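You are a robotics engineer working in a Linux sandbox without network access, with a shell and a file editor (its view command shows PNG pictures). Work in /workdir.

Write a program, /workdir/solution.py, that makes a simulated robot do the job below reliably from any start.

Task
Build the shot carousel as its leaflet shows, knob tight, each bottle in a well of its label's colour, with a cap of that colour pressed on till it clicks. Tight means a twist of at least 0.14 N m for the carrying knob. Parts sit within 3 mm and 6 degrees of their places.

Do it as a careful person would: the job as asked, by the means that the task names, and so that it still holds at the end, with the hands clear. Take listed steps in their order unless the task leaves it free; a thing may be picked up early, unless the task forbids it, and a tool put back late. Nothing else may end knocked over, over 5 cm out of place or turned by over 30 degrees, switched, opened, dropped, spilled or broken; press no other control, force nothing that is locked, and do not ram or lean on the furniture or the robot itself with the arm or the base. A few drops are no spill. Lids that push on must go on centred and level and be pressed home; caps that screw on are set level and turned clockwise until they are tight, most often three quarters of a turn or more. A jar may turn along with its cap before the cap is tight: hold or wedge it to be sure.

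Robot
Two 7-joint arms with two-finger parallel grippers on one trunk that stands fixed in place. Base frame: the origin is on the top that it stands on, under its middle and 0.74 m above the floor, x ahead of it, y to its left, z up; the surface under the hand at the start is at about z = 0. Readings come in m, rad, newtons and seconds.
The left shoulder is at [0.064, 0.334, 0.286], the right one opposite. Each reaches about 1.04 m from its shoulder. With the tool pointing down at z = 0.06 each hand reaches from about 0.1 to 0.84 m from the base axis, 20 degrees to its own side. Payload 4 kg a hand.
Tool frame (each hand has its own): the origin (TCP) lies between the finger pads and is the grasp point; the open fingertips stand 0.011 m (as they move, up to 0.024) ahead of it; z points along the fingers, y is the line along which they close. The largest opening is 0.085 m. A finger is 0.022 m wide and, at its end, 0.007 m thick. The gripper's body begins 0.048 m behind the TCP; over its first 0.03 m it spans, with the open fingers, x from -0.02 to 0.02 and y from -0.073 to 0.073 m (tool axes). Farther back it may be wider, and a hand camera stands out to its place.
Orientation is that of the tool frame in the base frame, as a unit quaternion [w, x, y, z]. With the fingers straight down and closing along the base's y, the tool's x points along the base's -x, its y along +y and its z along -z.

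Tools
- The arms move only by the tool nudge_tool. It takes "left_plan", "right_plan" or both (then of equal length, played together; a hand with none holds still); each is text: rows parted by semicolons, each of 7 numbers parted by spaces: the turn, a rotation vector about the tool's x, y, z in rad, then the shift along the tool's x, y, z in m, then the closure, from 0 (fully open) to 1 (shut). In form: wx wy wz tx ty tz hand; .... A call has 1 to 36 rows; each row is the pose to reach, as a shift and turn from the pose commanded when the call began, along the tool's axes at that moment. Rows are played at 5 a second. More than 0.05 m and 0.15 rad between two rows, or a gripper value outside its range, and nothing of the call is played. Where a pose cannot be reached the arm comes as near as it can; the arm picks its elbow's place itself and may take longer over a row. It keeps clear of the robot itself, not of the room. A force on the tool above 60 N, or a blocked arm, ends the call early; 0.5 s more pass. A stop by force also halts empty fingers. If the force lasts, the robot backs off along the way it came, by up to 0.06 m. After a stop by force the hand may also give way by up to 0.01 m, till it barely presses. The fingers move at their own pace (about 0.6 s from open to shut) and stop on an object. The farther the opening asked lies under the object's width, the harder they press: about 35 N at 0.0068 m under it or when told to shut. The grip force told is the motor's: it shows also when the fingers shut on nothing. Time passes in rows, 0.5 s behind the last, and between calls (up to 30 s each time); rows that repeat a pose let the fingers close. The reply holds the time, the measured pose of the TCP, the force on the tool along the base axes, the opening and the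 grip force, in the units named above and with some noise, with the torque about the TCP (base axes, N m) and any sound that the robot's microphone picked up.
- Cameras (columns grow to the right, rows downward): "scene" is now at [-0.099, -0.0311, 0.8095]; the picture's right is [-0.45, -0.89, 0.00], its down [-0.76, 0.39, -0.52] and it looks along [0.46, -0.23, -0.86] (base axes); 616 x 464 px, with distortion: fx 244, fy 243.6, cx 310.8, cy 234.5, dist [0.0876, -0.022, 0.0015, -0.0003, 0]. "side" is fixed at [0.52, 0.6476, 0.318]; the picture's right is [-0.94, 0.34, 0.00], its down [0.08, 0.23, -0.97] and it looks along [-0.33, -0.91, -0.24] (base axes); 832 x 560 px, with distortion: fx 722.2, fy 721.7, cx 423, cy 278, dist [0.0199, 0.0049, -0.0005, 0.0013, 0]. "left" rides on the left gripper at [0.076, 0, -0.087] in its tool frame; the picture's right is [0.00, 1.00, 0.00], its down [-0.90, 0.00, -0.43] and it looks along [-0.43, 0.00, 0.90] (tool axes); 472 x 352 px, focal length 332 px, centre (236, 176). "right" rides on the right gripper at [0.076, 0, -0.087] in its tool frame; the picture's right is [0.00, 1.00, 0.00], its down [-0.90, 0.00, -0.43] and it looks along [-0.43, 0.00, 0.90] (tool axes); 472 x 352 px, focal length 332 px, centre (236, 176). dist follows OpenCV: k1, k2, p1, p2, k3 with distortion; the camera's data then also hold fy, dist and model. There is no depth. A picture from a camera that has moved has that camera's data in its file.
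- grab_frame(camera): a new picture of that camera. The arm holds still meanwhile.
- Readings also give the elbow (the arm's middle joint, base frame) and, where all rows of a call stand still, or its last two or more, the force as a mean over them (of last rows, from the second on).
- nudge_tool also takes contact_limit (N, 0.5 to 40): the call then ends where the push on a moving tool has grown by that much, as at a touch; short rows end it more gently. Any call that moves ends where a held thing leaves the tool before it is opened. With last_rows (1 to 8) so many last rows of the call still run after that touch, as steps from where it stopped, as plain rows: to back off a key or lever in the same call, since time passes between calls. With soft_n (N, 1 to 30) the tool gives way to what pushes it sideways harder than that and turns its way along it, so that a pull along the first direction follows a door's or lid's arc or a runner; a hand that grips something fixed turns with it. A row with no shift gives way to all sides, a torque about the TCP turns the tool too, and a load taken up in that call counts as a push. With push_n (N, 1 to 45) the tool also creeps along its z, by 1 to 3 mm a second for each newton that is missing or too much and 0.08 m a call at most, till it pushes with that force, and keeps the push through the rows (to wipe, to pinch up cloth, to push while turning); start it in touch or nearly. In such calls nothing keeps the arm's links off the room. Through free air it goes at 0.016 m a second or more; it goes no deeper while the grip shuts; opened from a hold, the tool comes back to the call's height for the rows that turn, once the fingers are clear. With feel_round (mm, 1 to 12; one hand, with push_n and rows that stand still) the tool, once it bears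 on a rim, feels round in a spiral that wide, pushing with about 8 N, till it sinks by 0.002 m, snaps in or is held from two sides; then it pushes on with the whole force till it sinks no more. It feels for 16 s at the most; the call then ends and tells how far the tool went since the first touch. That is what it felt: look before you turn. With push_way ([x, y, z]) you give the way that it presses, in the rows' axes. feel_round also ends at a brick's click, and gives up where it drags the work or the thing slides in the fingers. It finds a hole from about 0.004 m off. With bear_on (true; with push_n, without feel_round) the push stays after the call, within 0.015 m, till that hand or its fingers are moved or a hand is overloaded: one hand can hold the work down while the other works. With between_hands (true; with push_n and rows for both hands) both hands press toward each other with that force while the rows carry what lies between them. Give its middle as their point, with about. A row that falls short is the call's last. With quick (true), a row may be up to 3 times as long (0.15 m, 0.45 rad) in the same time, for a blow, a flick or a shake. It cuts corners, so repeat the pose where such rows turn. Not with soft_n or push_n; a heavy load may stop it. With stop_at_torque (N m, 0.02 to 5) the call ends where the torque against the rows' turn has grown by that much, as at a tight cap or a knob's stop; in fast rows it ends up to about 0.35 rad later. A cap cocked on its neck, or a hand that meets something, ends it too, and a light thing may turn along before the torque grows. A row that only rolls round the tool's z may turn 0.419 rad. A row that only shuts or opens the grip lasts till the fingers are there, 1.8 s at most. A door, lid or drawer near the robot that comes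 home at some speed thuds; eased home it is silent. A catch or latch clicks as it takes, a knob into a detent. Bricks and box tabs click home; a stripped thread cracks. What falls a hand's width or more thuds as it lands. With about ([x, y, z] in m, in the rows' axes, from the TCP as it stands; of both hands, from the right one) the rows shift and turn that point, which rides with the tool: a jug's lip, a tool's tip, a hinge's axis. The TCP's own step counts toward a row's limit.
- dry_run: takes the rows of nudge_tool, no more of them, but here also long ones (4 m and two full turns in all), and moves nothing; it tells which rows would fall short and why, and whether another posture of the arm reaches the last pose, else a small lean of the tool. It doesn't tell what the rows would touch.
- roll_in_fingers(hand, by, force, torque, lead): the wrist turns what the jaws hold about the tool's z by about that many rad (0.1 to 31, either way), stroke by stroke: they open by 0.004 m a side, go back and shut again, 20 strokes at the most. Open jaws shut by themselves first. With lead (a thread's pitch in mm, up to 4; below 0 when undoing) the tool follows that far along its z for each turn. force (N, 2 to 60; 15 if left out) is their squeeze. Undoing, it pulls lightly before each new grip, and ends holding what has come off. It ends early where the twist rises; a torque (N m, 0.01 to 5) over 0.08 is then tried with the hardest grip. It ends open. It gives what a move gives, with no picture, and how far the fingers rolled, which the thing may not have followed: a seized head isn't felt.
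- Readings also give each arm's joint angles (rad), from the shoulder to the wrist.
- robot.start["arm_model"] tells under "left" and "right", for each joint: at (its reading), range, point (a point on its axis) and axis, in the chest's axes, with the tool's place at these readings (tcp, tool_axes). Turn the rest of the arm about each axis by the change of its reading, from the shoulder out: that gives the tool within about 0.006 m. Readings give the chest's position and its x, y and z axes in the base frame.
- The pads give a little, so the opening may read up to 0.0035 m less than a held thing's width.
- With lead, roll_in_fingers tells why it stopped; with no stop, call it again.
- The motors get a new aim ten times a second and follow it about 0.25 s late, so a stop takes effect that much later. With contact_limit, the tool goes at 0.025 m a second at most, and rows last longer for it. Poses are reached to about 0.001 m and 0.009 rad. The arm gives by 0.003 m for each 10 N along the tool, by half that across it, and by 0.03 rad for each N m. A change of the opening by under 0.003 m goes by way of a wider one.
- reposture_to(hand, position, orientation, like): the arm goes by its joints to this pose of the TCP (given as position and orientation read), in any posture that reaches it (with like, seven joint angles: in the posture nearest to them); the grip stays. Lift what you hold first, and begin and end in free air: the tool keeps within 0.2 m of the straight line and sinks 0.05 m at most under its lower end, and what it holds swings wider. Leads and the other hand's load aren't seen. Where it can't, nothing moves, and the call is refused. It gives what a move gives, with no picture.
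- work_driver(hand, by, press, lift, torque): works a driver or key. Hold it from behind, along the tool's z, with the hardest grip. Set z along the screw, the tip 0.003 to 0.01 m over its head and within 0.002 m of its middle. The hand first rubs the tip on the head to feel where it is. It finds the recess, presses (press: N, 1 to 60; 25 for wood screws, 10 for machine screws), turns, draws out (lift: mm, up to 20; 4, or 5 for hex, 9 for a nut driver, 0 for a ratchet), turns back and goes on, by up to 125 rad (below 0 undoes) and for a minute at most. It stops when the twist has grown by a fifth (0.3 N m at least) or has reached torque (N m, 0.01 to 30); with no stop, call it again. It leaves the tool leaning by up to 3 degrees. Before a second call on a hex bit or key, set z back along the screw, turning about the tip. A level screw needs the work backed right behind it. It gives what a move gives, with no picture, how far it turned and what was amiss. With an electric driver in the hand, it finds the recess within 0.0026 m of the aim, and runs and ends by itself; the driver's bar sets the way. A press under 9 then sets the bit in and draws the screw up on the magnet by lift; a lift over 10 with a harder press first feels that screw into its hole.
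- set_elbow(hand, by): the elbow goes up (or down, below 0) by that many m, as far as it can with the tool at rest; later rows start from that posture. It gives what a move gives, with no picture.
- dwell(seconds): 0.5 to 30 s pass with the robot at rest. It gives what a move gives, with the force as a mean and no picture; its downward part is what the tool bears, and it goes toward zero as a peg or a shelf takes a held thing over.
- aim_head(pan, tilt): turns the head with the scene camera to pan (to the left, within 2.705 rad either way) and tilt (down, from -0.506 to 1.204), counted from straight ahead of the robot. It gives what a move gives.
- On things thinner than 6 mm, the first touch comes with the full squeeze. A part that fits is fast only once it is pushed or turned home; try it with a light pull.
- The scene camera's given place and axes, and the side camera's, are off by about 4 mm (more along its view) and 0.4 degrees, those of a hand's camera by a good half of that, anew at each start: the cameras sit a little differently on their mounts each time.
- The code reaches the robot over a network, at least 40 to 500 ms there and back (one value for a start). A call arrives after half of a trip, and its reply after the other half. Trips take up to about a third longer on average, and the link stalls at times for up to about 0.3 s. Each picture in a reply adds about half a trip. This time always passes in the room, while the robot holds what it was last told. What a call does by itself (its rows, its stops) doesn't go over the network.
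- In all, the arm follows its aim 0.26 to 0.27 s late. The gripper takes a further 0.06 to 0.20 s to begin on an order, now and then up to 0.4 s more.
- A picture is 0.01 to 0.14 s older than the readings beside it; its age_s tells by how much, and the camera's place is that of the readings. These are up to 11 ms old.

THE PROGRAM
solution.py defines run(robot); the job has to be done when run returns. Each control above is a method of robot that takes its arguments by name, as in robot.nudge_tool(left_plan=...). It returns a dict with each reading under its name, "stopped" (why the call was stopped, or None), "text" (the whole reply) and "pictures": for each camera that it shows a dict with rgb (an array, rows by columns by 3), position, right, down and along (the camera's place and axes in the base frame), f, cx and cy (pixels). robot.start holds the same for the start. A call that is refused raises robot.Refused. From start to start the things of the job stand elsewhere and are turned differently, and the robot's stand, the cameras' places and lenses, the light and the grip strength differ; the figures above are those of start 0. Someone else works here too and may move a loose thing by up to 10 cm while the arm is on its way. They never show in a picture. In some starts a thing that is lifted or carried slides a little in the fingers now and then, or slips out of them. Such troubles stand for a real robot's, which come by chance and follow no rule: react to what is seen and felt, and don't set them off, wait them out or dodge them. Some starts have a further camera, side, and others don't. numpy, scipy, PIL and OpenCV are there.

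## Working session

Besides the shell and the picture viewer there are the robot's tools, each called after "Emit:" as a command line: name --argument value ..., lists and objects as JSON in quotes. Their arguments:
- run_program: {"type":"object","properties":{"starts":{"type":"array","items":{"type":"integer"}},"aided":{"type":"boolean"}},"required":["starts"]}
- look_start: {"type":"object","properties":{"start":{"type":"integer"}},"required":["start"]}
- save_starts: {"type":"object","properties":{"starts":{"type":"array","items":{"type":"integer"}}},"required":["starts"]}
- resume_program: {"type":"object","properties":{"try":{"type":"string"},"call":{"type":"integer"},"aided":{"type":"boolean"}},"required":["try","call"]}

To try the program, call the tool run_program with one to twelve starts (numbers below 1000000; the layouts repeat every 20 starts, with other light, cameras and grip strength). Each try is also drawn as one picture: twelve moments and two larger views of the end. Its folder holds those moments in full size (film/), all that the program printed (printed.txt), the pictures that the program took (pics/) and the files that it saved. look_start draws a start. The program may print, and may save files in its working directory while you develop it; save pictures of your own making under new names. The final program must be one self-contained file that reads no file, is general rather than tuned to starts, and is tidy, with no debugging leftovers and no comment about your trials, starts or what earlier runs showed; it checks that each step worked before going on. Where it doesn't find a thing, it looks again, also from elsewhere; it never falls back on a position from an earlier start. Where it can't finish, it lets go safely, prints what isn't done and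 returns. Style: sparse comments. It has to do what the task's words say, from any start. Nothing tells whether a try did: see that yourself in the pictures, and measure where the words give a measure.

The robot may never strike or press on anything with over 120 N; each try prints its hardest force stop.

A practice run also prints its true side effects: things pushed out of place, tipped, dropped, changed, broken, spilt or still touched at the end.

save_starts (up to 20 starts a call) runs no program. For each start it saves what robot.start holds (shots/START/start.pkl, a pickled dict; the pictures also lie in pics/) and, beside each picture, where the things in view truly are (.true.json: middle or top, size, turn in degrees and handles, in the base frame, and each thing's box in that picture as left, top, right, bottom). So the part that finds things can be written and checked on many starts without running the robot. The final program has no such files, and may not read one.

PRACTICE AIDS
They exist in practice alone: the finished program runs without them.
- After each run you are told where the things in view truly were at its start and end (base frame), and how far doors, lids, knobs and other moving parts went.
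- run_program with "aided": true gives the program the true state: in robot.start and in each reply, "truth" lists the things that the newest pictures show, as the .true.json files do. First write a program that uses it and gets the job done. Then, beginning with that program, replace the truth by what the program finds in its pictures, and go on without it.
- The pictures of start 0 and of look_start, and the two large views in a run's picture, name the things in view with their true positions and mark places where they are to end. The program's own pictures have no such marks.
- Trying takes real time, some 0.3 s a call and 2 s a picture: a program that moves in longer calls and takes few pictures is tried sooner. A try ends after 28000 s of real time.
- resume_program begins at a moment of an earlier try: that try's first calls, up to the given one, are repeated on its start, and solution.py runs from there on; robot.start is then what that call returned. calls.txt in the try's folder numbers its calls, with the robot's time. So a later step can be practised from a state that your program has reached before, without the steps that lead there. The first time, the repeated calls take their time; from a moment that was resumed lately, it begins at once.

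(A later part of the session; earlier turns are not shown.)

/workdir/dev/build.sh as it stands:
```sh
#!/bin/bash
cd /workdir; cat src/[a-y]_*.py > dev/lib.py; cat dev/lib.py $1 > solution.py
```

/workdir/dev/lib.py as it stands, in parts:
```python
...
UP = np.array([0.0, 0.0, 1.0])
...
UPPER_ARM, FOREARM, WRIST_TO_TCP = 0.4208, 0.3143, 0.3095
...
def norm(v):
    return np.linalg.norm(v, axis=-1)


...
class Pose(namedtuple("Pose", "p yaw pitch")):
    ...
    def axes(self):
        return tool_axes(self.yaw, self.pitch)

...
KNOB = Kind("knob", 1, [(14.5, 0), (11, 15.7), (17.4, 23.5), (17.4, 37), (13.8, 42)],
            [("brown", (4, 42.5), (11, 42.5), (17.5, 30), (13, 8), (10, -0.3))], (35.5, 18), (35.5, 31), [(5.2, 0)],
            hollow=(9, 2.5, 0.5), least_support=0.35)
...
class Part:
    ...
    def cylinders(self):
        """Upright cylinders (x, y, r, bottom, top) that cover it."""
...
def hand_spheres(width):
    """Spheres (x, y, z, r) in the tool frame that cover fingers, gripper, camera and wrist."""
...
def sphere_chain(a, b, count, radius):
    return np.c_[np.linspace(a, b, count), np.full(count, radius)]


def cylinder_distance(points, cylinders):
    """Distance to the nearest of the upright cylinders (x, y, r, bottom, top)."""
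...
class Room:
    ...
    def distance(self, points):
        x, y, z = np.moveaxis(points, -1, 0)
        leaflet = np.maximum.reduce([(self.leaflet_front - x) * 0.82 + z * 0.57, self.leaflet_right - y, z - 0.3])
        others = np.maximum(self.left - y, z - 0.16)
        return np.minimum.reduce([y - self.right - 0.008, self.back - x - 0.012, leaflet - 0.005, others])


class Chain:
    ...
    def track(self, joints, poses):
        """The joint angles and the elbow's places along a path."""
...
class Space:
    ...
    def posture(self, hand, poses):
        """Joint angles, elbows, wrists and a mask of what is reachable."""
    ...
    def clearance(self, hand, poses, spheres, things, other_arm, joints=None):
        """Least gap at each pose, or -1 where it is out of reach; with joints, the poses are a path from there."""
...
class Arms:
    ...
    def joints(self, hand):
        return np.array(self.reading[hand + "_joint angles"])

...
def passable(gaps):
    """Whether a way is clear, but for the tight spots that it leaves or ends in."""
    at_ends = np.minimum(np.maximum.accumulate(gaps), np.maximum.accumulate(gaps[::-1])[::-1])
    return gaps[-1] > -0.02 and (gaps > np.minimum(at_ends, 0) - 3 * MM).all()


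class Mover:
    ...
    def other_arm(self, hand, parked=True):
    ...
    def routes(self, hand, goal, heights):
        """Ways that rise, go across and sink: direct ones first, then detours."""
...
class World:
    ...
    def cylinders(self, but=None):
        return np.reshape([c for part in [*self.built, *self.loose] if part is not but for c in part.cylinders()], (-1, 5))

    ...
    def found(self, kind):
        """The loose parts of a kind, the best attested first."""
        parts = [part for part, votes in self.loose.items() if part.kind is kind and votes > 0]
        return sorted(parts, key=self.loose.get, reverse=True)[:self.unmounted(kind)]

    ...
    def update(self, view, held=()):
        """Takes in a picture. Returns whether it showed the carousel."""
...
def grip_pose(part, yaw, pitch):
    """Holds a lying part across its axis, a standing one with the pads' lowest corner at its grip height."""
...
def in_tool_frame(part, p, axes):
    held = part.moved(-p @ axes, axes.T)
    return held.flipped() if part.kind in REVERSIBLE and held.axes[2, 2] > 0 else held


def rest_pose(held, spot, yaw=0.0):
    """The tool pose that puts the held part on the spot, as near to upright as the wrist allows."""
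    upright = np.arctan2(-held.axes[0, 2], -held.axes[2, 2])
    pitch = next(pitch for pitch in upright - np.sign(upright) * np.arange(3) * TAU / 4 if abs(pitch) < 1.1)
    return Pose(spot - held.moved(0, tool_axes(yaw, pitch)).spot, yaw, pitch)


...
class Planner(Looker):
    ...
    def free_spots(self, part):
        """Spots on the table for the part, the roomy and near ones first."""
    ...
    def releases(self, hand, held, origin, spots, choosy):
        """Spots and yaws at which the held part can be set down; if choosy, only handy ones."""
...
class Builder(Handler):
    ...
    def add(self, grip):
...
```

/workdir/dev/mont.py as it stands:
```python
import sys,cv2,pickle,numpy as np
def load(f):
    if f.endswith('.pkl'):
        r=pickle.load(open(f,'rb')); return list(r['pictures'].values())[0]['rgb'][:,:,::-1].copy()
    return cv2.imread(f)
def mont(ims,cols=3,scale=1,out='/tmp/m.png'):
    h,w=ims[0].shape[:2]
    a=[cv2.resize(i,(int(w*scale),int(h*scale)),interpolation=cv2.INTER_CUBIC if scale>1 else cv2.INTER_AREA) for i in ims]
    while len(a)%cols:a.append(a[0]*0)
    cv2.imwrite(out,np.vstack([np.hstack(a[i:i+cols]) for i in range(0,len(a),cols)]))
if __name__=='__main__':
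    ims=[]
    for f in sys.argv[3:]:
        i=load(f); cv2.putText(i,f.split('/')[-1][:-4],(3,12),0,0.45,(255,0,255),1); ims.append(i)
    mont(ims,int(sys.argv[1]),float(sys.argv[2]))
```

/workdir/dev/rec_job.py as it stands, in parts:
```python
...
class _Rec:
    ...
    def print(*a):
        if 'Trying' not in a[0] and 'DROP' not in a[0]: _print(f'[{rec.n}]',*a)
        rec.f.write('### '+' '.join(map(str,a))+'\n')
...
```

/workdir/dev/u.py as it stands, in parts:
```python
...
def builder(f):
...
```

Emit:
run_program --starts '[69,70,71,72,73,74,76,77,78,79]'

```text
start 69: the program ran to its end; ended at 1567 s after 769 calls; force stops 0; side effects: none; picture: runs/027_start69/film.png
truly, at the start (base frame, m): carousel foot middle [0.32, 0.107, 0.075], turned -92.0 degrees; bearing ring middle [0.49, 0.279, 0.006], turned -92.0 degrees; day turntable middle [0.326, 0.351, 0.027], turned -89.0 degrees; ginger shot bottle middle [0.244, -0.031, 0.042], turned 156.0 degrees; turmeric shot bottle middle [0.382, -0.109, 0.042], turned -172.0 degrees; ginger shot bottle middle [0.298, -0.28, 0.042], turned -87.0 degrees; turmeric shot bottle middle [0.445, -0.196, 0.042], turned 68.0 degrees; ginger shot bottle middle [0.47, -0.094, 0.042], turned 146.0 degrees; turmeric shot bottle middle [0.23, -0.183, 0.042], turned 19.0 degrees; ginger shot bottle middle [0.559, -0.199, 0.042], turned 91.0 degrees; column sleeve middle [0.498, 0.095, 0.025], turned 40.0 degrees; green shot cap middle [0.275, -0.114, 0.009], turned 115.0 degrees; orange shot cap middle [0.309, -0.013, 0.009], turned 109.0 degrees; green shot cap middle [0.062, -0.207, 0.009], turned -48.0 degrees; orange shot cap middle [0.12, -0.12, 0.009], turned -94.0 degrees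; green shot cap middle [0.23, -0.264, 0.009], turned 5.0 degrees
truly, at the end (base frame, m): carousel foot middle [0.32, 0.106, 0.075], turned -94.0 degrees; bearing ring middle [0.32, 0.106, 0.026], turned -133.0 degrees; day turntable middle [0.32, 0.106, 0.059], turned -138.0 degrees; ginger shot bottle middle [0.257, 0.101, 0.08], turned -110.0 degrees; turmeric shot bottle middle [0.284, 0.053, 0.08], turned -98.0 degrees; ginger shot bottle middle [0.376, 0.135, 0.08], turned -44.0 degrees; turmeric shot bottle middle [0.33, 0.169, 0.08], turned 82.0 degrees; ginger shot bottle middle [0.339, 0.045, 0.08], turned 114.0 degrees; turmeric shot bottle middle [0.378, 0.083, 0.08], turned 78.0 degrees; ginger shot bottle middle [0.279, 0.152, 0.08], turned 69.0 degrees; column sleeve middle [0.32, 0.106, 0.111], turned 35.0 degrees; green shot cap middle [0.339, 0.045, 0.116], turned 129.0 degrees; orange shot cap middle [0.33, 0.169, 0.116], turned 149.0 degrees; green shot cap middle [0.376, 0.135, 0.116], turned -93.0 degrees; orange shot cap middle [0.284, 0.053, 0.116], turned -34.0 degrees; green shot cap middle [0.279, 0.152, 0.116], turned 33.0 degrees
[769] The carousel is built.
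real 2196 cpu 100

start 70: the program ran to its end; ended at 595 s after 332 calls; force stops 0; side effects: sh knob is still touched; picture: runs/027_start70/film.png
truly, at the start (base frame, m): carousel foot middle [0.325, 0.038, 0.075], turned -88.0 degrees; bearing ring middle [0.434, 0.236, 0.006], turned -1.0 degrees; day turntable middle [0.263, 0.275, 0.027], turned -79.0 degrees; ginger shot bottle middle [0.333, -0.383, 0.042], turned -12.0 degrees; turmeric shot bottle middle [0.129, -0.178, 0.042], turned 83.0 degrees; ginger shot bottle middle [0.556, -0.206, 0.042], turned 90.0 degrees; turmeric shot bottle middle [0.382, -0.309, 0.042], turned -8.0 degrees; ginger shot bottle middle [0.447, -0.088, 0.042], turned -98.0 degrees; turmeric shot bottle middle [0.287, -0.09, 0.042], turned 175.0 degrees; ginger shot bottle middle [0.505, -0.063, 0.042], turned 167.0 degrees; column sleeve middle [0.444, 0.095, 0.025], turned 98.0 degrees; green shot cap middle [0.046, -0.177, 0.009], turned 169.0 degrees; orange shot cap middle [0.208, -0.039, 0.009], turned 13.0 degrees; green shot cap middle [0.355, -0.087, 0.009], turned -129.0 degrees; orange shot cap middle [0.445, -0.156, 0.009], turned 98.0 degrees; green shot cap middle [0.241, -0.153, 0.009], turned 26.0 degrees
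truly, at the end (base frame, m): carousel foot middle [0.325, 0.038, 0.075], turned -88.0 degrees; bearing ring middle [0.325, 0.037, 0.026], turned -46.0 degrees; day turntable middle [0.325, 0.038, 0.059], turned -94.0 degrees; ginger shot bottle middle [0.333, -0.383, 0.042], turned -12.0 degrees; turmeric shot bottle middle [0.129, -0.178, 0.042], turned 83.0 degrees; ginger shot bottle middle [0.556, -0.206, 0.042], turned 90.0 degrees; turmeric shot bottle middle [0.382, -0.309, 0.042], turned -8.0 degrees; ginger shot bottle middle [0.447, -0.088, 0.042], turned -98.0 degrees; turmeric shot bottle middle [0.32, -0.148, 0.042], turned -169.0 degrees; ginger shot bottle middle [0.505, -0.063, 0.042], turned 167.0 degrees; column sleeve middle [0.325, 0.037, 0.111], turned 114.0 degrees; green shot cap middle [0.046, -0.177, 0.009], turned 169.0 degrees; orange shot cap middle [0.208, -0.039, 0.009], turned 13.0 degrees; green shot cap middle [0.181, -0.248, 0.009], turned -116.0 degrees; orange shot cap middle [0.445, -0.156, 0.009], turned 98.0 degrees; green shot cap middle [0.241, -0.153, 0.009], turned 26.0 degrees
[332] Stopping: the same step keeps failing.
[332] While getting clear: there is no room to set the knob down.
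[332] While getting clear: there is no room to set the knob down.
[332] While getting clear: the left hand finds no way to its parking place.
[332] Not done: 1 x knob not in place; 4 x ginger bottle not in place; 3 x turmeric bottle not in place; 4 x green cap not in place; 3 x orange cap not in place; knob not tight.
real 829 cpu 154

start 71: the program ran to its end; ended at 1406 s after 865 calls; force stops 0; side effects: none; picture: runs/027_start71/film.png
truly, at the start (base frame, m): carousel foot middle [0.34, 0.06, 0.075], turned -90.0 degrees; bearing ring middle [0.471, 0.112, 0.006], turned 42.0 degrees; day turntable middle [0.326, 0.288, 0.027], turned -93.0 degrees; ginger shot bottle middle [0.259, -0.233, 0.042], turned -114.0 degrees; turmeric shot bottle middle [0.37, -0.073, 0.042], turned 14.0 degrees; ginger shot bottle middle [0.086, 0.03, 0.042], turned -108.0 degrees; turmeric shot bottle middle [0.183, -0.272, 0.042], turned -2.0 degrees; ginger shot bottle middle [0.344, -0.175, 0.042], turned 86.0 degrees; turmeric shot bottle middle [0.142, -0.055, 0.042], turned 101.0 degrees; ginger shot bottle middle [0.561, -0.195, 0.042], turned -62.0 degrees; column sleeve middle [0.145, 0.098, 0.025], turned -153.0 degrees; green shot cap middle [0.453, -0.099, 0.009], turned 45.0 degrees; orange shot cap middle [0.17, -0.147, 0.009], turned 159.0 degrees; green shot cap middle [0.463, -0.246, 0.009], turned -153.0 degrees; orange shot cap middle [0.152, -0.328, 0.009], turned -3.0 degrees; green shot cap middle [0.216, -0.04, 0.009], turned -151.0 degrees
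truly, at the end (base frame, m): carousel foot middle [0.34, 0.06, 0.075], turned -90.0 degrees; bearing ring middle [0.341, 0.06, 0.026], turned 53.0 degrees; day turntable middle [0.34, 0.06, 0.059], turned -121.0 degrees; ginger shot bottle middle [0.259, -0.233, 0.042], turned -114.0 degrees; turmeric shot bottle middle [0.14, 0.152, 0.042], turned 59.0 degrees; ginger shot bottle middle [0.086, 0.03, 0.042], turned -108.0 degrees; turmeric shot bottle middle [0.183, -0.272, 0.042], turned -2.0 degrees; ginger shot bottle middle [0.344, -0.175, 0.042], turned 86.0 degrees; turmeric shot bottle middle [0.261, -0.148, 0.042], turned 42.0 degrees; ginger shot bottle middle [0.561, -0.195, 0.042], turned -62.0 degrees; column sleeve middle [0.293, 0.07, 0.08], turned -163.0 degrees; green shot cap middle [0.453, -0.099, 0.009], turned 45.0 degrees; orange shot cap middle [0.17, -0.147, 0.009], turned 159.0 degrees; green shot cap middle [0.463, -0.246, 0.009], turned -153.0 degrees; orange shot cap middle [0.152, -0.328, 0.009], turned -3.0 degrees; green shot cap middle [0.216, -0.04, 0.009], turned -151.0 degrees
[862] Stopping: the same step keeps failing.
[865] Not done: 1 x sleeve not in place; 1 x knob not in place; 4 x ginger bottle not in place; 3 x turmeric bottle not in place; 4 x green cap not in place; 3 x orange cap not in place; knob not tight.
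real 1771 cpu 391

start 72: the program ran to its end; ended at 480 s after 269 calls; force stops 0; side effects: none; picture: runs/027_start72/film.png
truly, at the start (base frame, m): carousel foot middle [0.328, 0.063, 0.075], turned -89.0 degrees; bearing ring middle [0.497, 0.032, 0.006], turned 173.0 degrees; day turntable middle [0.32, 0.279, 0.027], turned 81.0 degrees; ginger shot bottle middle [0.06, -0.122, 0.042], turned -74.0 degrees; turmeric shot bottle middle [0.175, -0.095, 0.042], turned 157.0 degrees; ginger shot bottle middle [0.181, -0.303, 0.042], turned -81.0 degrees; turmeric shot bottle middle [0.297, -0.057, 0.042], turned 40.0 degrees; ginger shot bottle middle [0.508, -0.18, 0.042], turned 163.0 degrees; turmeric shot bottle middle [0.267, -0.226, 0.042], turned -67.0 degrees; ginger shot bottle middle [0.33, -0.146, 0.042], turned -29.0 degrees; column sleeve middle [0.506, 0.218, 0.025], turned -64.0 degrees; green shot cap middle [0.371, -0.278, 0.009], turned 69.0 degrees; orange shot cap middle [0.18, -0.233, 0.009], turned 59.0 degrees; green shot cap middle [0.207, -0.035, 0.009], turned -43.0 degrees; orange shot cap middle [0.335, -0.216, 0.009], turned -40.0 degrees; green shot cap middle [0.442, -0.112, 0.009], turned -115.0 degrees
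truly, at the end (base frame, m): carousel foot middle [0.328, 0.063, 0.075], turned -89.0 degrees; bearing ring middle [0.419, 0.047, 0.017], turned 156.0 degrees; day turntable middle [0.32, 0.279, 0.027], turned 81.0 degrees; ginger shot bottle middle [0.06, -0.122, 0.042], turned -74.0 degrees; turmeric shot bottle middle [0.175, -0.095, 0.042], turned 157.0 degrees; ginger shot bottle middle [0.181, -0.303, 0.042], turned -81.0 degrees; turmeric shot bottle middle [0.297, -0.057, 0.042], turned 40.0 degrees; ginger shot bottle middle [0.508, -0.18, 0.042], turned 163.0 degrees; turmeric shot bottle middle [0.267, -0.226, 0.042], turned -67.0 degrees; ginger shot bottle middle [0.33, -0.146, 0.042], turned -29.0 degrees; column sleeve middle [0.506, 0.218, 0.025], turned -64.0 degrees; green shot cap middle [0.371, -0.278, 0.009], turned 69.0 degrees; orange shot cap middle [0.18, -0.233, 0.009], turned 59.0 degrees; green shot cap middle [0.207, -0.035, 0.009], turned -43.0 degrees; orange shot cap middle [0.335, -0.216, 0.009], turned -40.0 degrees; green shot cap middle [0.442, -0.112, 0.009], turned -115.0 degrees
[266] Stopping: no loose bearing ring was found.
[269] Not done: 1 x bearing ring not in place; 1 x turntable not in place; 1 x sleeve not in place; 1 x knob not in place; 4 x ginger bottle not in place; 3 x turmeric bottle not in place; 4 x green cap not in place; 3 x orange cap not in place; knob not tight.
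real 656 cpu 137

start 73: the program ran to its end; ended at 1782 s after 929 calls; force stops 0; side effects: none; picture: runs/027_start73/film.png
truly, at the start (base frame, m): carousel foot middle [0.325, -0.003, 0.075], turned -89.0 degrees; bearing ring middle [0.475, 0.135, 0.006], turned -90.0 degrees; day turntable middle [0.317, 0.236, 0.027], turned -95.0 degrees; ginger shot bottle middle [0.508, -0.252, 0.042], turned 151.0 degrees; turmeric shot bottle middle [0.452, -0.051, 0.042], turned 40.0 degrees; ginger shot bottle middle [0.303, -0.287, 0.042], turned 89.0 degrees; turmeric shot bottle middle [0.253, -0.175, 0.042], turned -89.0 degrees; ginger shot bottle middle [0.164, -0.019, 0.042], turned 19.0 degrees; turmeric shot bottle middle [0.341, -0.162, 0.042], turned -9.0 degrees; ginger shot bottle middle [0.427, -0.227, 0.042], turned 115.0 degrees; column sleeve middle [0.206, 0.041, 0.025], turned -125.0 degrees; green shot cap middle [0.104, -0.122, 0.009], turned -92.0 degrees; orange shot cap middle [0.243, -0.33, 0.009], turned -4.0 degrees; green shot cap middle [0.344, -0.342, 0.009], turned 70.0 degrees; orange shot cap middle [0.4, -0.161, 0.009], turned 123.0 degrees; green shot cap middle [0.159, -0.242, 0.009], turned 6.0 degrees
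truly, at the end (base frame, m): carousel foot middle [0.325, -0.003, 0.075], turned -89.0 degrees; bearing ring middle [0.325, -0.004, 0.026], turned -106.0 degrees; day turntable middle [0.325, -0.004, 0.059], turned -131.0 degrees; ginger shot bottle middle [0.278, 0.037, 0.08], turned 81.0 degrees; turmeric shot bottle middle [0.387, -0.021, 0.08], turned 41.0 degrees; ginger shot bottle middle [0.349, -0.06, 0.08], turned 164.0 degrees; turmeric shot bottle middle [0.329, 0.06, 0.08], turned -12.0 degrees; ginger shot bottle middle [0.263, -0.014, 0.08], turned -56.0 degrees; turmeric shot bottle middle [0.296, -0.058, 0.08], turned 6.0 degrees; ginger shot bottle middle [0.376, 0.033, 0.08], turned 144.0 degrees; column sleeve middle [0.325, -0.003, 0.111], turned -114.0 degrees; green shot cap middle [0.278, 0.037, 0.116], turned -30.0 degrees; orange shot cap middle [0.387, -0.021, 0.116], turned 38.0 degrees; green shot cap middle [0.376, 0.033, 0.116], turned 54.0 degrees; orange shot cap middle [0.296, -0.058, 0.116], turned 137.0 degrees; green shot cap middle [0.263, -0.014, 0.116], turned 35.0 degrees
[929] The carousel is built.
real 2374 cpu 124

start 74: the program ran to its end; ended at 1306 s after 679 calls; force stops 0; side effects: sh bottle1 on the floor; picture: runs/027_start74/film.png
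truly, at the start (base frame, m): carousel foot middle [0.297, 0.098, 0.075], turned -91.0 degrees; bearing ring middle [0.444, 0.278, 0.006], turned -111.0 degrees; day turntable middle [0.235, 0.339, 0.027], turned -3.0 degrees; ginger shot bottle middle [0.182, -0.033, 0.042], turned 53.0 degrees; turmeric shot bottle middle [0.289, -0.021, 0.042], turned 100.0 degrees; ginger shot bottle middle [0.227, -0.286, 0.042], turned 161.0 degrees; turmeric shot bottle middle [0.207, -0.105, 0.042], turned -13.0 degrees; ginger shot bottle middle [0.412, -0.079, 0.042], turned 86.0 degrees; turmeric shot bottle middle [0.355, -0.287, 0.042], turned -4.0 degrees; ginger shot bottle middle [0.152, -0.31, 0.042], turned -154.0 degrees; column sleeve middle [0.453, 0.138, 0.025], turned 139.0 degrees; green shot cap middle [0.125, -0.228, 0.009], turned -72.0 degrees; orange shot cap middle [0.079, -0.065, 0.009], turned -83.0 degrees; green shot cap middle [0.163, 0.061, 0.009], turned 162.0 degrees; orange shot cap middle [0.132, -0.152, 0.009], turned 149.0 degrees; green shot cap middle [0.453, 0.021, 0.009], turned 107.0 degrees
truly, at the end (base frame, m): carousel foot middle [0.297, 0.098, 0.075], turned -91.0 degrees; bearing ring middle [0.296, 0.098, 0.026], turned -131.0 degrees; day turntable middle [0.298, 0.098, 0.059], turned -18.0 degrees; ginger shot bottle middle [-0.265, 0.038, -0.722], turned 83.0 degrees; turmeric shot bottle middle [0.2, -0.203, 0.042], turned 85.0 degrees; ginger shot bottle middle [0.278, 0.039, 0.08], turned -124.0 degrees; turmeric shot bottle middle [0.207, -0.105, 0.042], turned -13.0 degrees; ginger shot bottle middle [0.333, 0.046, 0.08], turned 72.0 degrees; turmeric shot bottle middle [0.355, -0.287, 0.042], turned -4.0 degrees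; ginger shot bottle middle [0.341, 0.143, 0.08], turned -109.0 degrees; column sleeve middle [0.298, 0.098, 0.111], turned 165.0 degrees; green shot cap middle [0.125, -0.228, 0.009], turned -72.0 degrees; orange shot cap middle [0.079, -0.065, 0.009], turned -83.0 degrees; green shot cap middle [0.163, 0.061, 0.009], turned 162.0 degrees; orange shot cap middle [0.132, -0.152, 0.009], turned 149.0 degrees; green shot cap middle [0.453, 0.021, 0.009], turned 107.0 degrees
[677] Stopping: no loose ginger bottle was found.
[679] Not done: 1 x ginger bottle not in place; 3 x turmeric bottle not in place; 4 x green cap not in place; 3 x orange cap not in place.
real 1780 cpu 170

start 76: the program ran to its end; ended at 1684 s after 796 calls; force stops 0; side effects: none; picture: runs/027_start76/film.png
truly, at the start (base frame, m): carousel foot middle [0.29, 0.113, 0.075], turned 93.0 degrees; bearing ring middle [0.428, 0.229, 0.006], turned -89.0 degrees; day turntable middle [0.267, 0.327, 0.027], turned -98.0 degrees; ginger shot bottle middle [0.42, 0.096, 0.042], turned -32.0 degrees; turmeric shot bottle middle [0.288, -0.217, 0.042], turned -21.0 degrees; ginger shot bottle middle [0.038, -0.242, 0.042], turned -70.0 degrees; turmeric shot bottle middle [0.36, -0.271, 0.042], turned 0.0 degrees; ginger shot bottle middle [0.302, -0.055, 0.042], turned -97.0 degrees; turmeric shot bottle middle [0.4, -0.126, 0.042], turned -62.0 degrees; ginger shot bottle middle [0.396, -0.186, 0.042], turned 96.0 degrees; column sleeve middle [0.43, 0.002, 0.025], turned -85.0 degrees; green shot cap middle [0.076, 0.07, 0.009], turned -103.0 degrees; orange shot cap middle [0.556, -0.091, 0.009], turned 55.0 degrees; green shot cap middle [0.152, -0.062, 0.009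], turned 109.0 degrees; orange shot cap middle [0.155, -0.159, 0.009], turned 109.0 degrees; green shot cap middle [0.119, 0.148, 0.009], turned -94.0 degrees
truly, at the end (base frame, m): carousel foot middle [0.29, 0.113, 0.075], turned 93.0 degrees; bearing ring middle [0.29, 0.113, 0.026], turned 1.0 degrees; day turntable middle [0.29, 0.112, 0.059], turned -115.0 degrees; ginger shot bottle middle [0.234, 0.139, 0.08], turned -74.0 degrees; turmeric shot bottle middle [0.275, 0.051, 0.08], turned 22.0 degrees; ginger shot bottle middle [0.329, 0.163, 0.08], turned -175.0 degrees; turmeric shot bottle middle [0.352, 0.113, 0.08], turned 14.0 degrees; ginger shot bottle middle [0.33, 0.063, 0.08], turned -76.0 degrees; turmeric shot bottle middle [0.276, 0.174, 0.08], turned -154.0 degrees; ginger shot bottle middle [0.234, 0.085, 0.08], turned 101.0 degrees; column sleeve middle [0.29, 0.112, 0.111], turned -73.0 degrees; green shot cap middle [0.329, 0.163, 0.116], turned -121.0 degrees; orange shot cap middle [0.276, 0.174, 0.116], turned 27.0 degrees; green shot cap middle [0.234, 0.139, 0.116], turned 139.0 degrees; orange shot cap middle [0.352, 0.113, 0.116], turned 147.0 degrees; green shot cap middle [0.234, 0.085, 0.116], turned -124.0 degrees
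[796] The carousel is built.
real 2237 cpu 110

start 77: the program ran to its end; ended at 1509 s after 838 calls; force stops 0; side effects: none; picture: runs/027_start77/film.png
truly, at the start (base frame, m): carousel foot middle [0.312, -0.033, 0.075], turned -94.0 degrees; bearing ring middle [0.467, -0.101, 0.006], turned 170.0 degrees; day turntable middle [0.342, 0.2, 0.027], turned -88.0 degrees; ginger shot bottle middle [0.362, -0.29, 0.042], turned -165.0 degrees; turmeric shot bottle middle [0.183, -0.143, 0.042], turned -109.0 degrees; ginger shot bottle middle [0.436, -0.358, 0.042], turned 12.0 degrees; turmeric shot bottle middle [0.271, -0.308, 0.042], turned -24.0 degrees; ginger shot bottle middle [0.164, 0.02, 0.042], turned 82.0 degrees; turmeric shot bottle middle [0.43, 0.032, 0.042], turned 102.0 degrees; ginger shot bottle middle [0.485, -0.3, 0.042], turned -81.0 degrees; column sleeve middle [0.491, 0.187, 0.025], turned 130.0 degrees; green shot cap middle [0.117, -0.143, 0.009], turned 110.0 degrees; orange shot cap middle [0.174, -0.35, 0.009], turned -116.0 degrees; green shot cap middle [0.365, -0.351, 0.009], turned 18.0 degrees; orange shot cap middle [0.377, -0.417, 0.009], turned -164.0 degrees; green shot cap middle [0.099, -0.422, 0.009], turned -139.0 degrees
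truly, at the end (base frame, m): carousel foot middle [0.312, -0.033, 0.075], turned -94.0 degrees; bearing ring middle [0.311, -0.032, 0.026], turned -32.0 degrees; day turntable middle [0.312, -0.033, 0.059], turned -119.0 degrees; ginger shot bottle middle [0.353, 0.015, 0.08], turned -121.0 degrees; turmeric shot bottle middle [0.374, -0.037, 0.08], turned -65.0 degrees; ginger shot bottle middle [0.255, -0.003, 0.08], turned 80.0 degrees; turmeric shot bottle middle [0.296, -0.094, 0.08], turned -35.0 degrees; ginger shot bottle middle [0.252, -0.057, 0.08], turned 5.0 degrees; turmeric shot bottle middle [0.3, 0.028, 0.08], turned 120.0 degrees; ginger shot bottle middle [0.348, -0.085, 0.08], turned 25.0 degrees; column sleeve middle [0.312, -0.033, 0.111], turned 81.0 degrees; green shot cap middle [0.255, -0.003, 0.116], turned 138.0 degrees; orange shot cap middle [0.3, 0.028, 0.116], turned -116.0 degrees; green shot cap middle [0.252, -0.057, 0.116], turned 92.0 degrees; orange shot cap middle [0.296, -0.094, 0.116], turned -119.0 degrees; green shot cap middle [0.353, 0.015, 0.116], turned -80.0 degrees
[838] The carousel is built.
real 2082 cpu 110

start 78: the program ran to its end; ended at 523 s after 313 calls; force stops 0; side effects: none; picture: runs/027_start78/film.png
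truly, at the start (base frame, m): carousel foot middle [0.359, -0.153, 0.075], turned -84.0 degrees; bearing ring middle [0.495, 0.001, 0.006], turned -96.0 degrees; day turntable middle [0.301, 0.077, 0.027], turned -101.0 degrees; ginger shot bottle middle [0.285, -0.467, 0.042], turned -176.0 degrees; turmeric shot bottle middle [0.192, -0.416, 0.042], turned -135.0 degrees; ginger shot bottle middle [0.182, -0.164, 0.042], turned 130.0 degrees; turmeric shot bottle middle [0.391, -0.295, 0.042], turned 55.0 degrees; ginger shot bottle middle [0.484, -0.306, 0.042], turned -169.0 degrees; turmeric shot bottle middle [0.199, -0.228, 0.042], turned 114.0 degrees; ginger shot bottle middle [0.093, -0.473, 0.042], turned 11.0 degrees; column sleeve middle [0.482, -0.078, 0.025], turned -155.0 degrees; green shot cap middle [0.321, -0.357, 0.009], turned 48.0 degrees; orange shot cap middle [0.416, -0.406, 0.009], turned -141.0 degrees; green shot cap middle [0.066, -0.19, 0.009], turned -161.0 degrees; orange shot cap middle [0.555, -0.506, 0.009], turned 101.0 degrees; green shot cap middle [0.183, -0.084, 0.009], turned -159.0 degrees
truly, at the end (base frame, m): carousel foot middle [0.359, -0.153, 0.075], turned -84.0 degrees; bearing ring middle [0.359, -0.153, 0.026], turned -118.0 degrees; day turntable middle [0.359, -0.154, 0.059], turned -131.0 degrees; ginger shot bottle middle [0.285, -0.467, 0.042], turned -176.0 degrees; turmeric shot bottle middle [0.192, -0.416, 0.042], turned -135.0 degrees; ginger shot bottle middle [0.182, -0.164, 0.042], turned 130.0 degrees; turmeric shot bottle middle [0.391, -0.295, 0.042], turned 55.0 degrees; ginger shot bottle middle [0.484, -0.306, 0.042], turned -169.0 degrees; turmeric shot bottle middle [0.199, -0.228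, 0.042], turned 114.0 degrees; ginger shot bottle middle [0.093, -0.473, 0.042], turned 11.0 degrees; column sleeve middle [0.359, -0.154, 0.111], turned -150.0 degrees; green shot cap middle [0.321, -0.357, 0.009], turned 48.0 degrees; orange shot cap middle [0.416, -0.406, 0.009], turned -141.0 degrees; green shot cap middle [0.066, -0.19, 0.009], turned -161.0 degrees; orange shot cap middle [0.555, -0.506, 0.009], turned 101.0 degrees; green shot cap middle [0.183, -0.084, 0.009], turned -159.0 degrees
[311] Stopping: no loose knob was found.
[313] Not done: 1 x knob not in place; 4 x ginger bottle not in place; 3 x turmeric bottle not in place; 4 x green cap not in place; 3 x orange cap not in place; knob not tight.
real 679 cpu 99

start 79: the program ran to its end; ended at 1567 s after 854 calls; force stops 0; side effects: none; picture: runs/027_start79/film.png
truly, at the start (base frame, m): carousel foot middle [0.285, 0.121, 0.075], turned -92.0 degrees; bearing ring middle [0.448, 0.243, 0.006], turned -86.0 degrees; day turntable middle [0.231, 0.357, 0.027], turned -90.0 degrees; ginger shot bottle middle [0.293, -0.082, 0.042], turned 104.0 degrees; turmeric shot bottle middle [0.44, 0.043, 0.042], turned -21.0 degrees; ginger shot bottle middle [0.172, 0.16, 0.042], turned -97.0 degrees; turmeric shot bottle middle [0.147, -0.307, 0.042], turned -133.0 degrees; ginger shot bottle middle [0.264, -0.323, 0.042], turned -64.0 degrees; turmeric shot bottle middle [0.314, -0.159, 0.042], turned -117.0 degrees; ginger shot bottle middle [0.19, -0.048, 0.042], turned 26.0 degrees; column sleeve middle [0.438, 0.115, 0.025], turned -109.0 degrees; green shot cap middle [0.383, -0.209, 0.009], turned -179.0 degrees; orange shot cap middle [0.191, -0.211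, 0.009], turned -159.0 degrees; green shot cap middle [0.135, -0.135, 0.009], turned -149.0 degrees; orange shot cap middle [0.254, -0.001, 0.009], turned 79.0 degrees; green shot cap middle [0.48, -0.18, 0.009], turned 179.0 degrees
truly, at the end (base frame, m): carousel foot middle [0.284, 0.122, 0.075], turned -93.0 degrees; bearing ring middle [0.285, 0.122, 0.026], turned -37.0 degrees; day turntable middle [0.284, 0.121, 0.059], turned -106.0 degrees; ginger shot bottle middle [0.332, 0.079, 0.08], turned 133.0 degrees; turmeric shot bottle middle [0.282, 0.058, 0.08], turned -67.0 degrees; ginger shot bottle middle [0.315, 0.176, 0.08], turned -173.0 degrees; turmeric shot bottle middle [0.346, 0.133, 0.08], turned -119.0 degrees; ginger shot bottle middle [0.224, 0.14, 0.08], turned -4.0 degrees; turmeric shot bottle middle [0.261, 0.18, 0.08], turned -58.0 degrees; ginger shot bottle middle [0.232, 0.086, 0.08], turned -19.0 degrees; column sleeve middle [0.284, 0.121, 0.111], turned -85.0 degrees; green shot cap middle [0.315, 0.176, 0.116], turned 99.0 degrees; orange shot cap middle [0.261, 0.18, 0.116], turned -145.0 degrees; green shot cap middle [0.224, 0.14, 0.116], turned -119.0 degrees; orange shot cap middle [0.346, 0.133, 0.116], turned 25.0 degrees; green shot cap middle [0.232, 0.086, 0.116], turned -136.0 degrees
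[854] The carousel is built.
real 2270 cpu 135
```

```bash
cd /workdir && dev/build.sh dev/rec_job.py; rm -rf /tmp/src027; cp -r src /tmp/src027; dev/ev 027 | cut -c1-900
```

```text
69: 83 DROP bearing ring carry 5/9; 174 DROP knob lift 4/7; 236 DROP knob lift 3/7; 342 DROP ginger carry 3/6; 410 DROP ginger lift 4/7; 720 DROP orange cap lift 2/7; 769 The carousel is built
70: 184 DROP knob lift 3/7; 202 there is no way to knob; 208 there is no way to knob; 214 there is no way to knob; 220 there is no way to knob; 301 DROP knob lift 2/7; 332 there is no room to set knob down; 332 there is no room to set knob down; 332 there is no room to set knob down; 332 there is no room to set knob down; 332 there is no room to set knob down; 332 there is no room to set knob down; 332 there is no room to set knob down; 332 there is no room to set knob down; 332 there is no room to set knob down; 332 there is no room to set knob down; 332 Stopping: same step keeps failing; 332 While getting clear: there is no room to set knob down; 332 While getting clear: there is no room to set knob down; 332 While getting clear: left hand finds no way to its parking place; 332 Not done: 1 x knob not in place; 4 x ginger not in place; 3 x turmeric not in place; 4 x green cap not in pla
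71: 81 DROP bearing ring carry 3/7; 115 DROP turntable lift 4/7; 152 DROP sleeve carry 4/8; 228 sleeve is not where it was; 257 sleeve is not where it was; 436 sleeve is not where it was; 519 sleeve is not where it was; 638 sleeve is not where it was; 682 sleeve is not where it was; 692 sleeve is not where it was; 706 fingers did not close on sleeve; 716 sleeve is not where it was; 728 sleeve is not where it was; 862 Stopping: same step keeps failing; 865 Not done: 1 x sleeve not in place; 1 x knob not in place; 4 x ginger not in place; 3 x turmeric not in place; 4 x green cap not in place; 3 x orange cap not in place; knob not tight
72: 84 DROP bearing ring carry 3/7; 99 bearing ring is not where it was; 266 Stopping: no loose bearing ring was found; 269 Not done: 1 x bearing ring not in place; 1 x turntable not in place; 1 x sleeve not in place; 1 x knob not in place; 4 x ginger not in place; 3 x turmeric not in place; 4 x green cap not in place; 3 x orange cap not in place; knob not tight
73: 83 DROP bearing ring carry 4/8; 151 DROP turntable carry 3/11; 201 DROP knob lift 2/7; 221 fingers met something at knob; 232 fingers met something at knob; 243 fingers met something at knob; 254 fingers met something at knob; 306 DROP knob lift 2/7; 469 DROP ginger lift 2/7; 486 DROP ginger lift 4/7; 533 fingers met something at ginger; 548 fingers met something at ginger; 564 fingers met something at ginger; 620 DROP turmeric lift 3/7; 738 DROP green cap carry 3/8; 852 DROP orange cap lift 4/7; 929 The carousel is built
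74: 83 DROP bearing ring carry 5/9; 152 DROP sleeve lift 4/7; 182 DROP knob lift 3/7; 244 DROP knob lift 3/7; 312 there is no way to knob; 322 knob is not where it was; 455 DROP ginger carry 4/7; 677 Stopping: no loose ginger was found; 679 Not done: 1 x ginger not in place; 3 x turmeric not in place; 4 x green cap not in place; 3 x orange cap not in place
76: 89 bearing ring has slid too far in fingers; 134 ginger slip; 157 DROP turntable lift 2/7; 234 DROP knob lift 2/7; 251 DROP knob lift 2/7; 356 DROP ginger lift 2/7; 369 DROP ginger lift 2/7; 688 DROP green cap lift 2/7; 796 The carousel is built
77: 82 DROP bearing ring carry 3/7; 144 DROP sleeve lift 2/7; 182 DROP knob lift 4/7; 195 DROP knob lift 3/7; 422 DROP turmeric lift 3/7; 469 DROP turmeric carry 3/12; 572 DROP turmeric lift 4/7; 838 The carousel is built
78: 86 bearing ring has slid too far in fingers; 167 DROP knob lift 3/7; 185 DROP knob lift 4/7; 311 Stopping: no loose knob was found; 313 Not done: 1 x knob not in place; 4 x ginger not in place; 3 x turmeric not in place; 4 x green cap not in place; 3 x orange cap not in place; knob not tight
79: 85 DROP bearing ring carry 4/8; 102 DROP bearing ring lift 6/9; 116 DROP bearing ring lift 4/7; 192 DROP turntable lift 2/7; 243 DROP knob lift 4/7; 321 DROP knob lift 4/7; 452 DROP ginger carry 4/16; 687 DROP green cap carry 6/14; 854 The carousel is built
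```

```bash
cd /workdir && dev/lg 027_start70 184 335 150 | grep -v "settle\|check_hold\|view_of/grip" | awk '{ $1=$1; print }' | sed 's/ F\[[^]]*\]//; s/ Tz[^ ]*//' | sed -n '1,14p;40,140p'
```

```text
184 step/pick/close_on/grip t300 r [361.0, -218.8, 42.1] E[265, -260] w35.2
### DROP knob lift 3/7
185 advance/step/pick/move t302 r [360.5, -218.4, 152.0] E[163, -298] w0.1
### Trying again: the knob has slipped out of the fingers.
188 advance/find_carousel/view_of/travel t306 r [324.3, 38.0, 325.2] E[140, -265] w0.1
191 advance/find_carousel/view_of/picture PIC held=None
193 step/clear_doubts/view_of/travel t314 r [428.7, -199.7, 268.3] E[175, -275] w85.1
195 step/clear_doubts/view_of/picture PIC held=None
197 step/clear_doubts/view_of/travel t321 r [235.6, -260.2, 263.9] E[-9, -383] w85.1
199 step/clear_doubts/view_of/picture PIC held=None
201 approach/change_to/park/travel t327 r [372.5, -298.4, 441.7] E[62, -336] w85.1
202 approach/travel/straighten/reposture t334 l [218.3, -214.1, 270.6] E[83, 166] w33.0
### Trying again: there is no way to the knob.
204 advance/find_carousel/view_of/travel t339 l [325.1, 39.6, 325.0] E[87, 293] w51.7
245 push/make_sure/approach/picture PIC held=None
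246 step/move_aside/push/grip t412 l [196.7, -277.9, 122.9] E[144, 48] w0.0
247 move_aside/push/reach_round/move t417 l [205.8, -294.4, 34.9] E[150, 2] w0.0
248 step/move_aside/push/move t420 l [240.0, -332.2, 34.9] E[171, -12] w0.0
249 move_aside/push/withdraw/move t422 l [230.9, -315.8, 122.8] E[161, 25] w0.0
250 step/move_aside/push/grip t424 l [230.9, -316.2, 122.9] E[161, 25] w52.0
252 step/clear_doubts/view_of/travel t430 l [193.3, -238.9, 231.1] E[219, 145] w52.0
255 step/clear_doubts/view_of/picture PIC held=None
257 pick/make_sure/approach/travel t442 l [233.7, -324.0, 115.4] E[130, 35] w51.9
259 pick/make_sure/approach/picture PIC held=None
260 move_aside/pick/reach_round/move t448 l [250.5, -352.3, 32.7] E[160, -6] w51.9
261 move_aside/pick/close_on/grip t450 l [250.5, -352.0, 32.3] E[160, -6] w35.0
262 step/move_aside/pick/move t452 l [250.5, -353.6, 143.8] E[157, 35] w35.0
264 <genexpr>/try_spot/carry/travel t454 l [240.4, -313.7, 143.8] E[226, 82] w35.0
266 <genexpr>/try_spot/look_at_held/picture PIC held=('knob', [26.4, 0.0, 27.3], -0.921)
267 try_spot/<genexpr>/lower/move t463 l [241.6, -314.1, 32.5] E[238, 37] w35.0
268 <genexpr>/try_spot/let_go/grip t464 l [241.5, -313.6, 31.5] E[233, 34] w46.0
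269 try_spot/let_go/withdraw/move t466 l [240.7, -278.1, 114.2] E[226, 91] w46.0
271 set_down/<genexpr>/try_spot/picture PIC held=None
273 approach/change_to/park/travel t474 l [300.2, 532.2, 441.2] E[60, 335] w46.0
274 approach/change_to/park/reposture t476 l [301.0, 533.4, 440.2] E[58, 337] w46.0
276 pick/make_sure/approach/travel t481 r [241.0, -245.4, 93.2] E[238, -122] w51.2
278 pick/make_sure/approach/picture PIC held=None
279 move_aside/pick/reach_round/move t487 r [241.6, -311.7, 31.8] E[273, -89] w51.2
281 move_aside/pick/close_on/grip t489 r [241.6, -311.2, 30.2] E[273, -88] w34.8
282 step/move_aside/pick/move t491 r [240.6, -311.3, 141.6] E[205, -188] w34.8
283 reposture_to REFUSED it found no way there; nothing moved {'hand': 'right', 'position': [0.483372502534791, -0.3556525746233718, 0.26], 'orientati
284 carry/travel/straighten/reposture t500 r [518.7, -319.4, 259.3] E[250, -256] w34.8
286 <genexpr>/try_spot/carry/travel t502 r [482.7, -355.5, 149.8] E[325, -215] w34.8
288 <genexpr>/try_spot/look_at_held/picture PIC held=('knob', [-18.2, 0.0, 37.4], 0.693)
289 try_spot/<genexpr>/lower/move t511 r [482.5, -358.1, 38.8] E[372, -208] w34.8 STOP31: touch
290 <genexpr>/try_spot/let_go/grip t512 r [482.5, -358.1, 38.8] E[372, -208] w46.1
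291 try_spot/let_go/withdraw/move t514 r [498.6, -301.5, 106.8] E[348, -194] w46.1
293 set_down/<genexpr>/try_spot/picture PIC held=None
294 approach/travel/straighten/reposture t522 r [481.4, -369.2, 259.9] E[192, -348] w46.1
296 pick/make_sure/approach/travel t524 r [480.5, -368.0, 131.0] E[254, -354] w51.6
298 pick/make_sure/approach/picture PIC held=None
299 step/pick/reach_round/move t531 r [480.7, -369.5, 41.1] E[316, -359] w51.6
301 step/pick/close_on/grip t533 r [480.9, -370.4, 40.7] E[315, -360] w35.0
### DROP knob lift 2/7
302 advance/step/pick/move t536 r [481.2, -371.2, 151.7] E[243, -350] w0.0
### Trying again: the knob has slipped out of the fingers.
305 advance/find_carousel/view_of/travel t540 r [322.3, 37.7, 325.3] E[145, -272] w0.0
308 advance/find_carousel/view_of/picture PIC held=None
309 view_of/travel/straighten/reposture t553 r [462.4, -301.4, 266.8] E[169, -322] w85.4
311 step/clear_doubts/view_of/travel t554 r [462.7, -302.5, 266.5] E[170, -324] w85.4
313 step/clear_doubts/view_of/picture PIC held=None
315 step/clear_doubts/view_of/travel t563 r [625.9, -353.2, 270.5] E[273, -332] w85.4
317 step/clear_doubts/view_of/picture PIC held=None
319 step/clear_doubts/view_of/travel t570 r [257.0, -90.5, 254.6] E[84, -308] w85.4
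321 step/clear_doubts/view_of/picture PIC held=None
323 approach/change_to/park/travel t575 r [374.4, -299.4, 440.8] E[65, -331] w85.4
324 approach/change_to/park/reposture t578 r [373.3, -298.9, 440.0] E[64, -331] w85.4
326 pick/make_sure/approach/travel t584 l [538.2, -317.3, 76.9] E[190, -27] w52.2
328 pick/make_sure/approach/picture PIC held=None
329 move_aside/pick/reach_round/move t591 l [608.1, -344.3, 29.1] E[242, -35] w52.2
331 move_aside/pick/close_on/grip t593 l [607.6, -344.3, 28.4] E[244, -36] w34.6
332 step/move_aside/pick/move t595 l [555.1, -326.9, 138.5] E[209, -7] w34.6
### Trying again: there is no room to set the knob down.
### Trying again: there is no room to set the knob down.
### Trying again: there is no room to set the knob down.
### Trying again: there is no room to set the knob down.
### Trying again: there is no room to set the knob down.
### Trying again: there is no room to set the knob down.
### Trying again: there is no room to set the knob down.
### Trying again: there is no room to set the knob down.
### Trying again: there is no room to set the knob down.
### Trying again: there is no room to set the knob down.
### Stopping: the same step keeps failing.
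### While getting clear: there is no room to set the knob down.
### While getting clear: there is no room to set the knob down.
### While getting clear: the left hand finds no way to its parking place.
### Not done: 1 x knob not in place; 4 x ginger bottle not in place; 3 x turmeric bottle not in place; 4 x green cap not in place; 3 x orange cap not
```

```bash
cd /workdir && cat > /tmp/a.py <<'E'
from u import *
b=builder('runs/027_start70/g0328.pkl'); w=b.world; w.update(b.view); h='left'
k=w.found(KNOB)[0]; here=b.arms.pose(h); print(here,k.spot,k.stance,b.space.room)
pose=grip_pose(k,here.yaw,here.pitch); up=pose._replace(p=np.array([.5551,-.3269,.1385]))
J,E=b.space.chain[h].track(b.arms.joints(h),[here,pose,up]); print(J[-1],E[-1])
b.held=in_tool_frame(k,pose.p,pose.axes); b.origin=k; del w.loose[k]
r=b.arms.reading; r['left_joint angles']=J[-1]; r['left_position']=up.p; b.arms.aim[h]=(up.p,up.axes)
sp=b.space
def parts(p,axes,elbow,spheres,things,other):
    arm=np.vstack([np.c_[p+spheres[:,:3]@axes.T,spheres[:,3]],sphere_chain(p-WRIST_TO_TCP*axes[:,2],elbow,6,0.055),[*elbow,0.07]]); at,rad=arm[:,:3],arm[:,3]
    f=lambda B:(norm(at[:,None]-B[:,:3])-B[:,3]).min(axis=1)-0.015
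    return {n:round((g-rad).min(),4) for n,g in dict(room=sp.room.distance(at),pole=f(sp.pole),other=f(other),things=cylinder_distance(at,things)-0.002).items()}
spheres=np.vstack([hand_spheres(0.035),b.held.spheres()]); things=np.add(w.cylinders(),[0,0,0.012,0,0.008]); other=b.other_arm(h,False)
print(sp.posture(h,[up]))
print(parts(up.p,up.axes,E[-1],spheres,things,other),parts(up.p,up.axes,sp.posture(h,[up])[1][0],spheres,things,other))
spots=b.free_spots(k)
for spot,yaw in islice(b.releases(h,b.held,k,spots,True),3):
    goal=rest_pose(b.held,spot+0.11*UP,yaw); print(goal)
    for legs in islice(b.routes(h,goal,0.14+np.array([0,0.05,0.11])),6):
        path=list(chain(*legs)); g=sp.clearance(h,path,spheres,things,other); g2=sp.clearance(h,path,spheres,things,other,J[-1])
        print('  ',(g*1000).round().astype(int),passable(g),passable(g2))
E
dev/py /tmp/a.py | cut -c1-220
```

```text
Pose(p=array([ 0.5386, -0.3173,  0.0778]), yaw=np.float64(2.7897217595797414), pitch=np.float64(-1.0004256875623418)) [ 0.6271 -0.3509 -0.    ] 0 Room(right=np.float64(-0.4879999999999991), back=np.float64(0.743999999999
[ 1.1817  1.0682  0.0472  1.1212  1.3535  0.6617 -1.8712] [ 0.2052 -0.0087  0.4892]
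(array([[ 1.1622,  1.0693,  0.    ,  1.1211,  1.3933,  0.6876, -1.8816]]), array([[ 0.2066, -0.0087,  0.4881]]), array([[ 0.3083, -0.2435,  0.3056]]), array([ True]))
{'room': np.float64(0.0952), 'pole': np.float64(0.1825), 'other': np.float64(0.039), 'things': np.float64(0.0553)} {'room': np.float64(0.0952), 'pole': np.float64(0.1836), 'other': np.float64(0.039), 'things': np.float64
Pose(p=array([ 0.5372, -0.3377,  0.152 ]), yaw=np.float64(4.974188368183839), pitch=np.float64(0.5703706392325542))
   [ 39  38  38  21   3 -14 -29 -41 -50 -56 -60 -60 -58 -54 -48 -42 -34 -26 -17  -7   4  16  29] False False
   [ 39  28  13  -2  -2 -21 -38 -53 -64 -73 -77 -78 -76 -72 -67 -60 -53 -46 -38 -31 -23 -14  -5   5  16  16  22  29] False False
   [ 39  23   4 -15 -32 -48 -48 -63 -75 -83 -86 -84 -79 -77 -76 -72 -67 -61 -54 -46 -39 -31 -25 -19 -10  -1   9   9  12  14  20  29] False False
   [ 39  38  38  34  29  27  27  29  34  40  49  58  51  32  19  11  14  23  15  -5 -14 -14 -16 -15 -10  -1   8  21  29  19   3   3   6  24  34  12  15  28  27  29] False False
   [39 28 13 -2 -2 -7 -9 -8 -4  3 11 21 27 33 42 54 57 51 53 56 32 12 -2 -2 -2 -3  1 10 22 38 58 53 47 46 44 34 27 21 17 16 16 16 16 22 29] False False
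   [ 39  23   4 -15 -32 -48 -48 -48 -46 -41 -32 -32 -31 -27 -20  -9   4  18  35  53  72  90  66  48  43  43  42  43  45  49  56  68  83  78  65  51  35  17   6   1  -2   0
   6   9   9  12  14  20  29] False False
Pose(p=array([ 0.5   , -0.3574,  0.152 ]), yaw=np.float64(4.71238898038469), pitch=np.float64(0.5703706392325542))
   [ 39  38  38  21   2 -15 -31 -43 -53 -60 -64 -65 -63 -59 -54 -47 -40 -31 -22 -12  -1  11  24] False False
   [ 39  28  13  -2  -2 -22 -39 -54 -67 -76 -81 -83 -82 -78 -72 -66 -59 -52 -44 -36 -28 -19 -10   0  11  11  17  24] False False
   [ 39  23   4 -15 -32 -48 -48 -64 -77 -85 -89 -88 -83 -81 -81 -78 -72 -66 -59 -52 -45 -37 -32 -26 -19  -9   1   1   4   9  15  24] False False
   [39 38 38 34 29 27 27 29 33 40 48 57 48 29 16  3  8 24 19  1 -6 -6 -9 -8 -4  3 12 24 29 20  5  3  6 17 28 11 10 15 21 24] False False
   [39 28 13 -2 -2 -7 -9 -8 -4  3 11 20 25 31 40 52 53 48 50 60 37 20  6  6  3  4  8 16 27 42 60 54 47 43 34 25 17 11  8  7  9 11 11 17 24] False False
   [ 39  23   4 -15 -32 -48 -48 -48 -46 -41 -33 -34 -33 -30 -22 -12   1  16  32  50  69  89  71  54  47  47  46  46  48  52  59  71  83  69  53  43  30  15   2  -7 -12 -11
  -5   1   1   4   9  15  24] False False
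Pose(p=array([ 0.5   , -0.3174,  0.152 ]), yaw=np.float64(4.71238898038469), pitch=np.float64(0.5703706392325542))
   [ 39  38  38  22   3 -13 -26 -37 -45 -49 -51 -49 -46 -40 -33 -26 -17  -8   2  13  25  37  50] False False
   [ 39  28  13  -2  -2 -21 -37 -50 -61 -67 -70 -69 -66 -60 -53 -46 -38 -29 -21 -12  -3   6  16  27  39  39  44  50] False False
   [ 39  23   4 -15 -32 -48 -48 -63 -74 -80 -81 -78 -72 -68 -65 -60 -54 -46 -38 -30 -21 -12  -9  -4   2  12  24  24  30  35  42  50] False False
   [ 39  38  38  34  29  27  27  29  34  40  48  58  50  31  18   7  11  23  16  -2 -10 -10 -13 -13 -10  -3   5  16  29  26   6   4   5  17  43  19  17  39  50] False False
   [39 28 13 -2 -2 -7 -9 -8 -4  3 11 20 26 32 42 53 55 50 52 58 35 15  1  1 -2 -3  1  8 18 32 51 57 48 47 47 47 41 37 35 36 39 39 44 50] False False
   [ 39  23   4 -15 -32 -48 -48 -48 -46 -41 -33 -33 -32 -28 -21 -11   2  17  34  52  71  91  68  50  45  45  43  43  45  47  54  64  78  83  72  60  43  25  13   9   6  13
  24  24  30  35  42  50] False False
```

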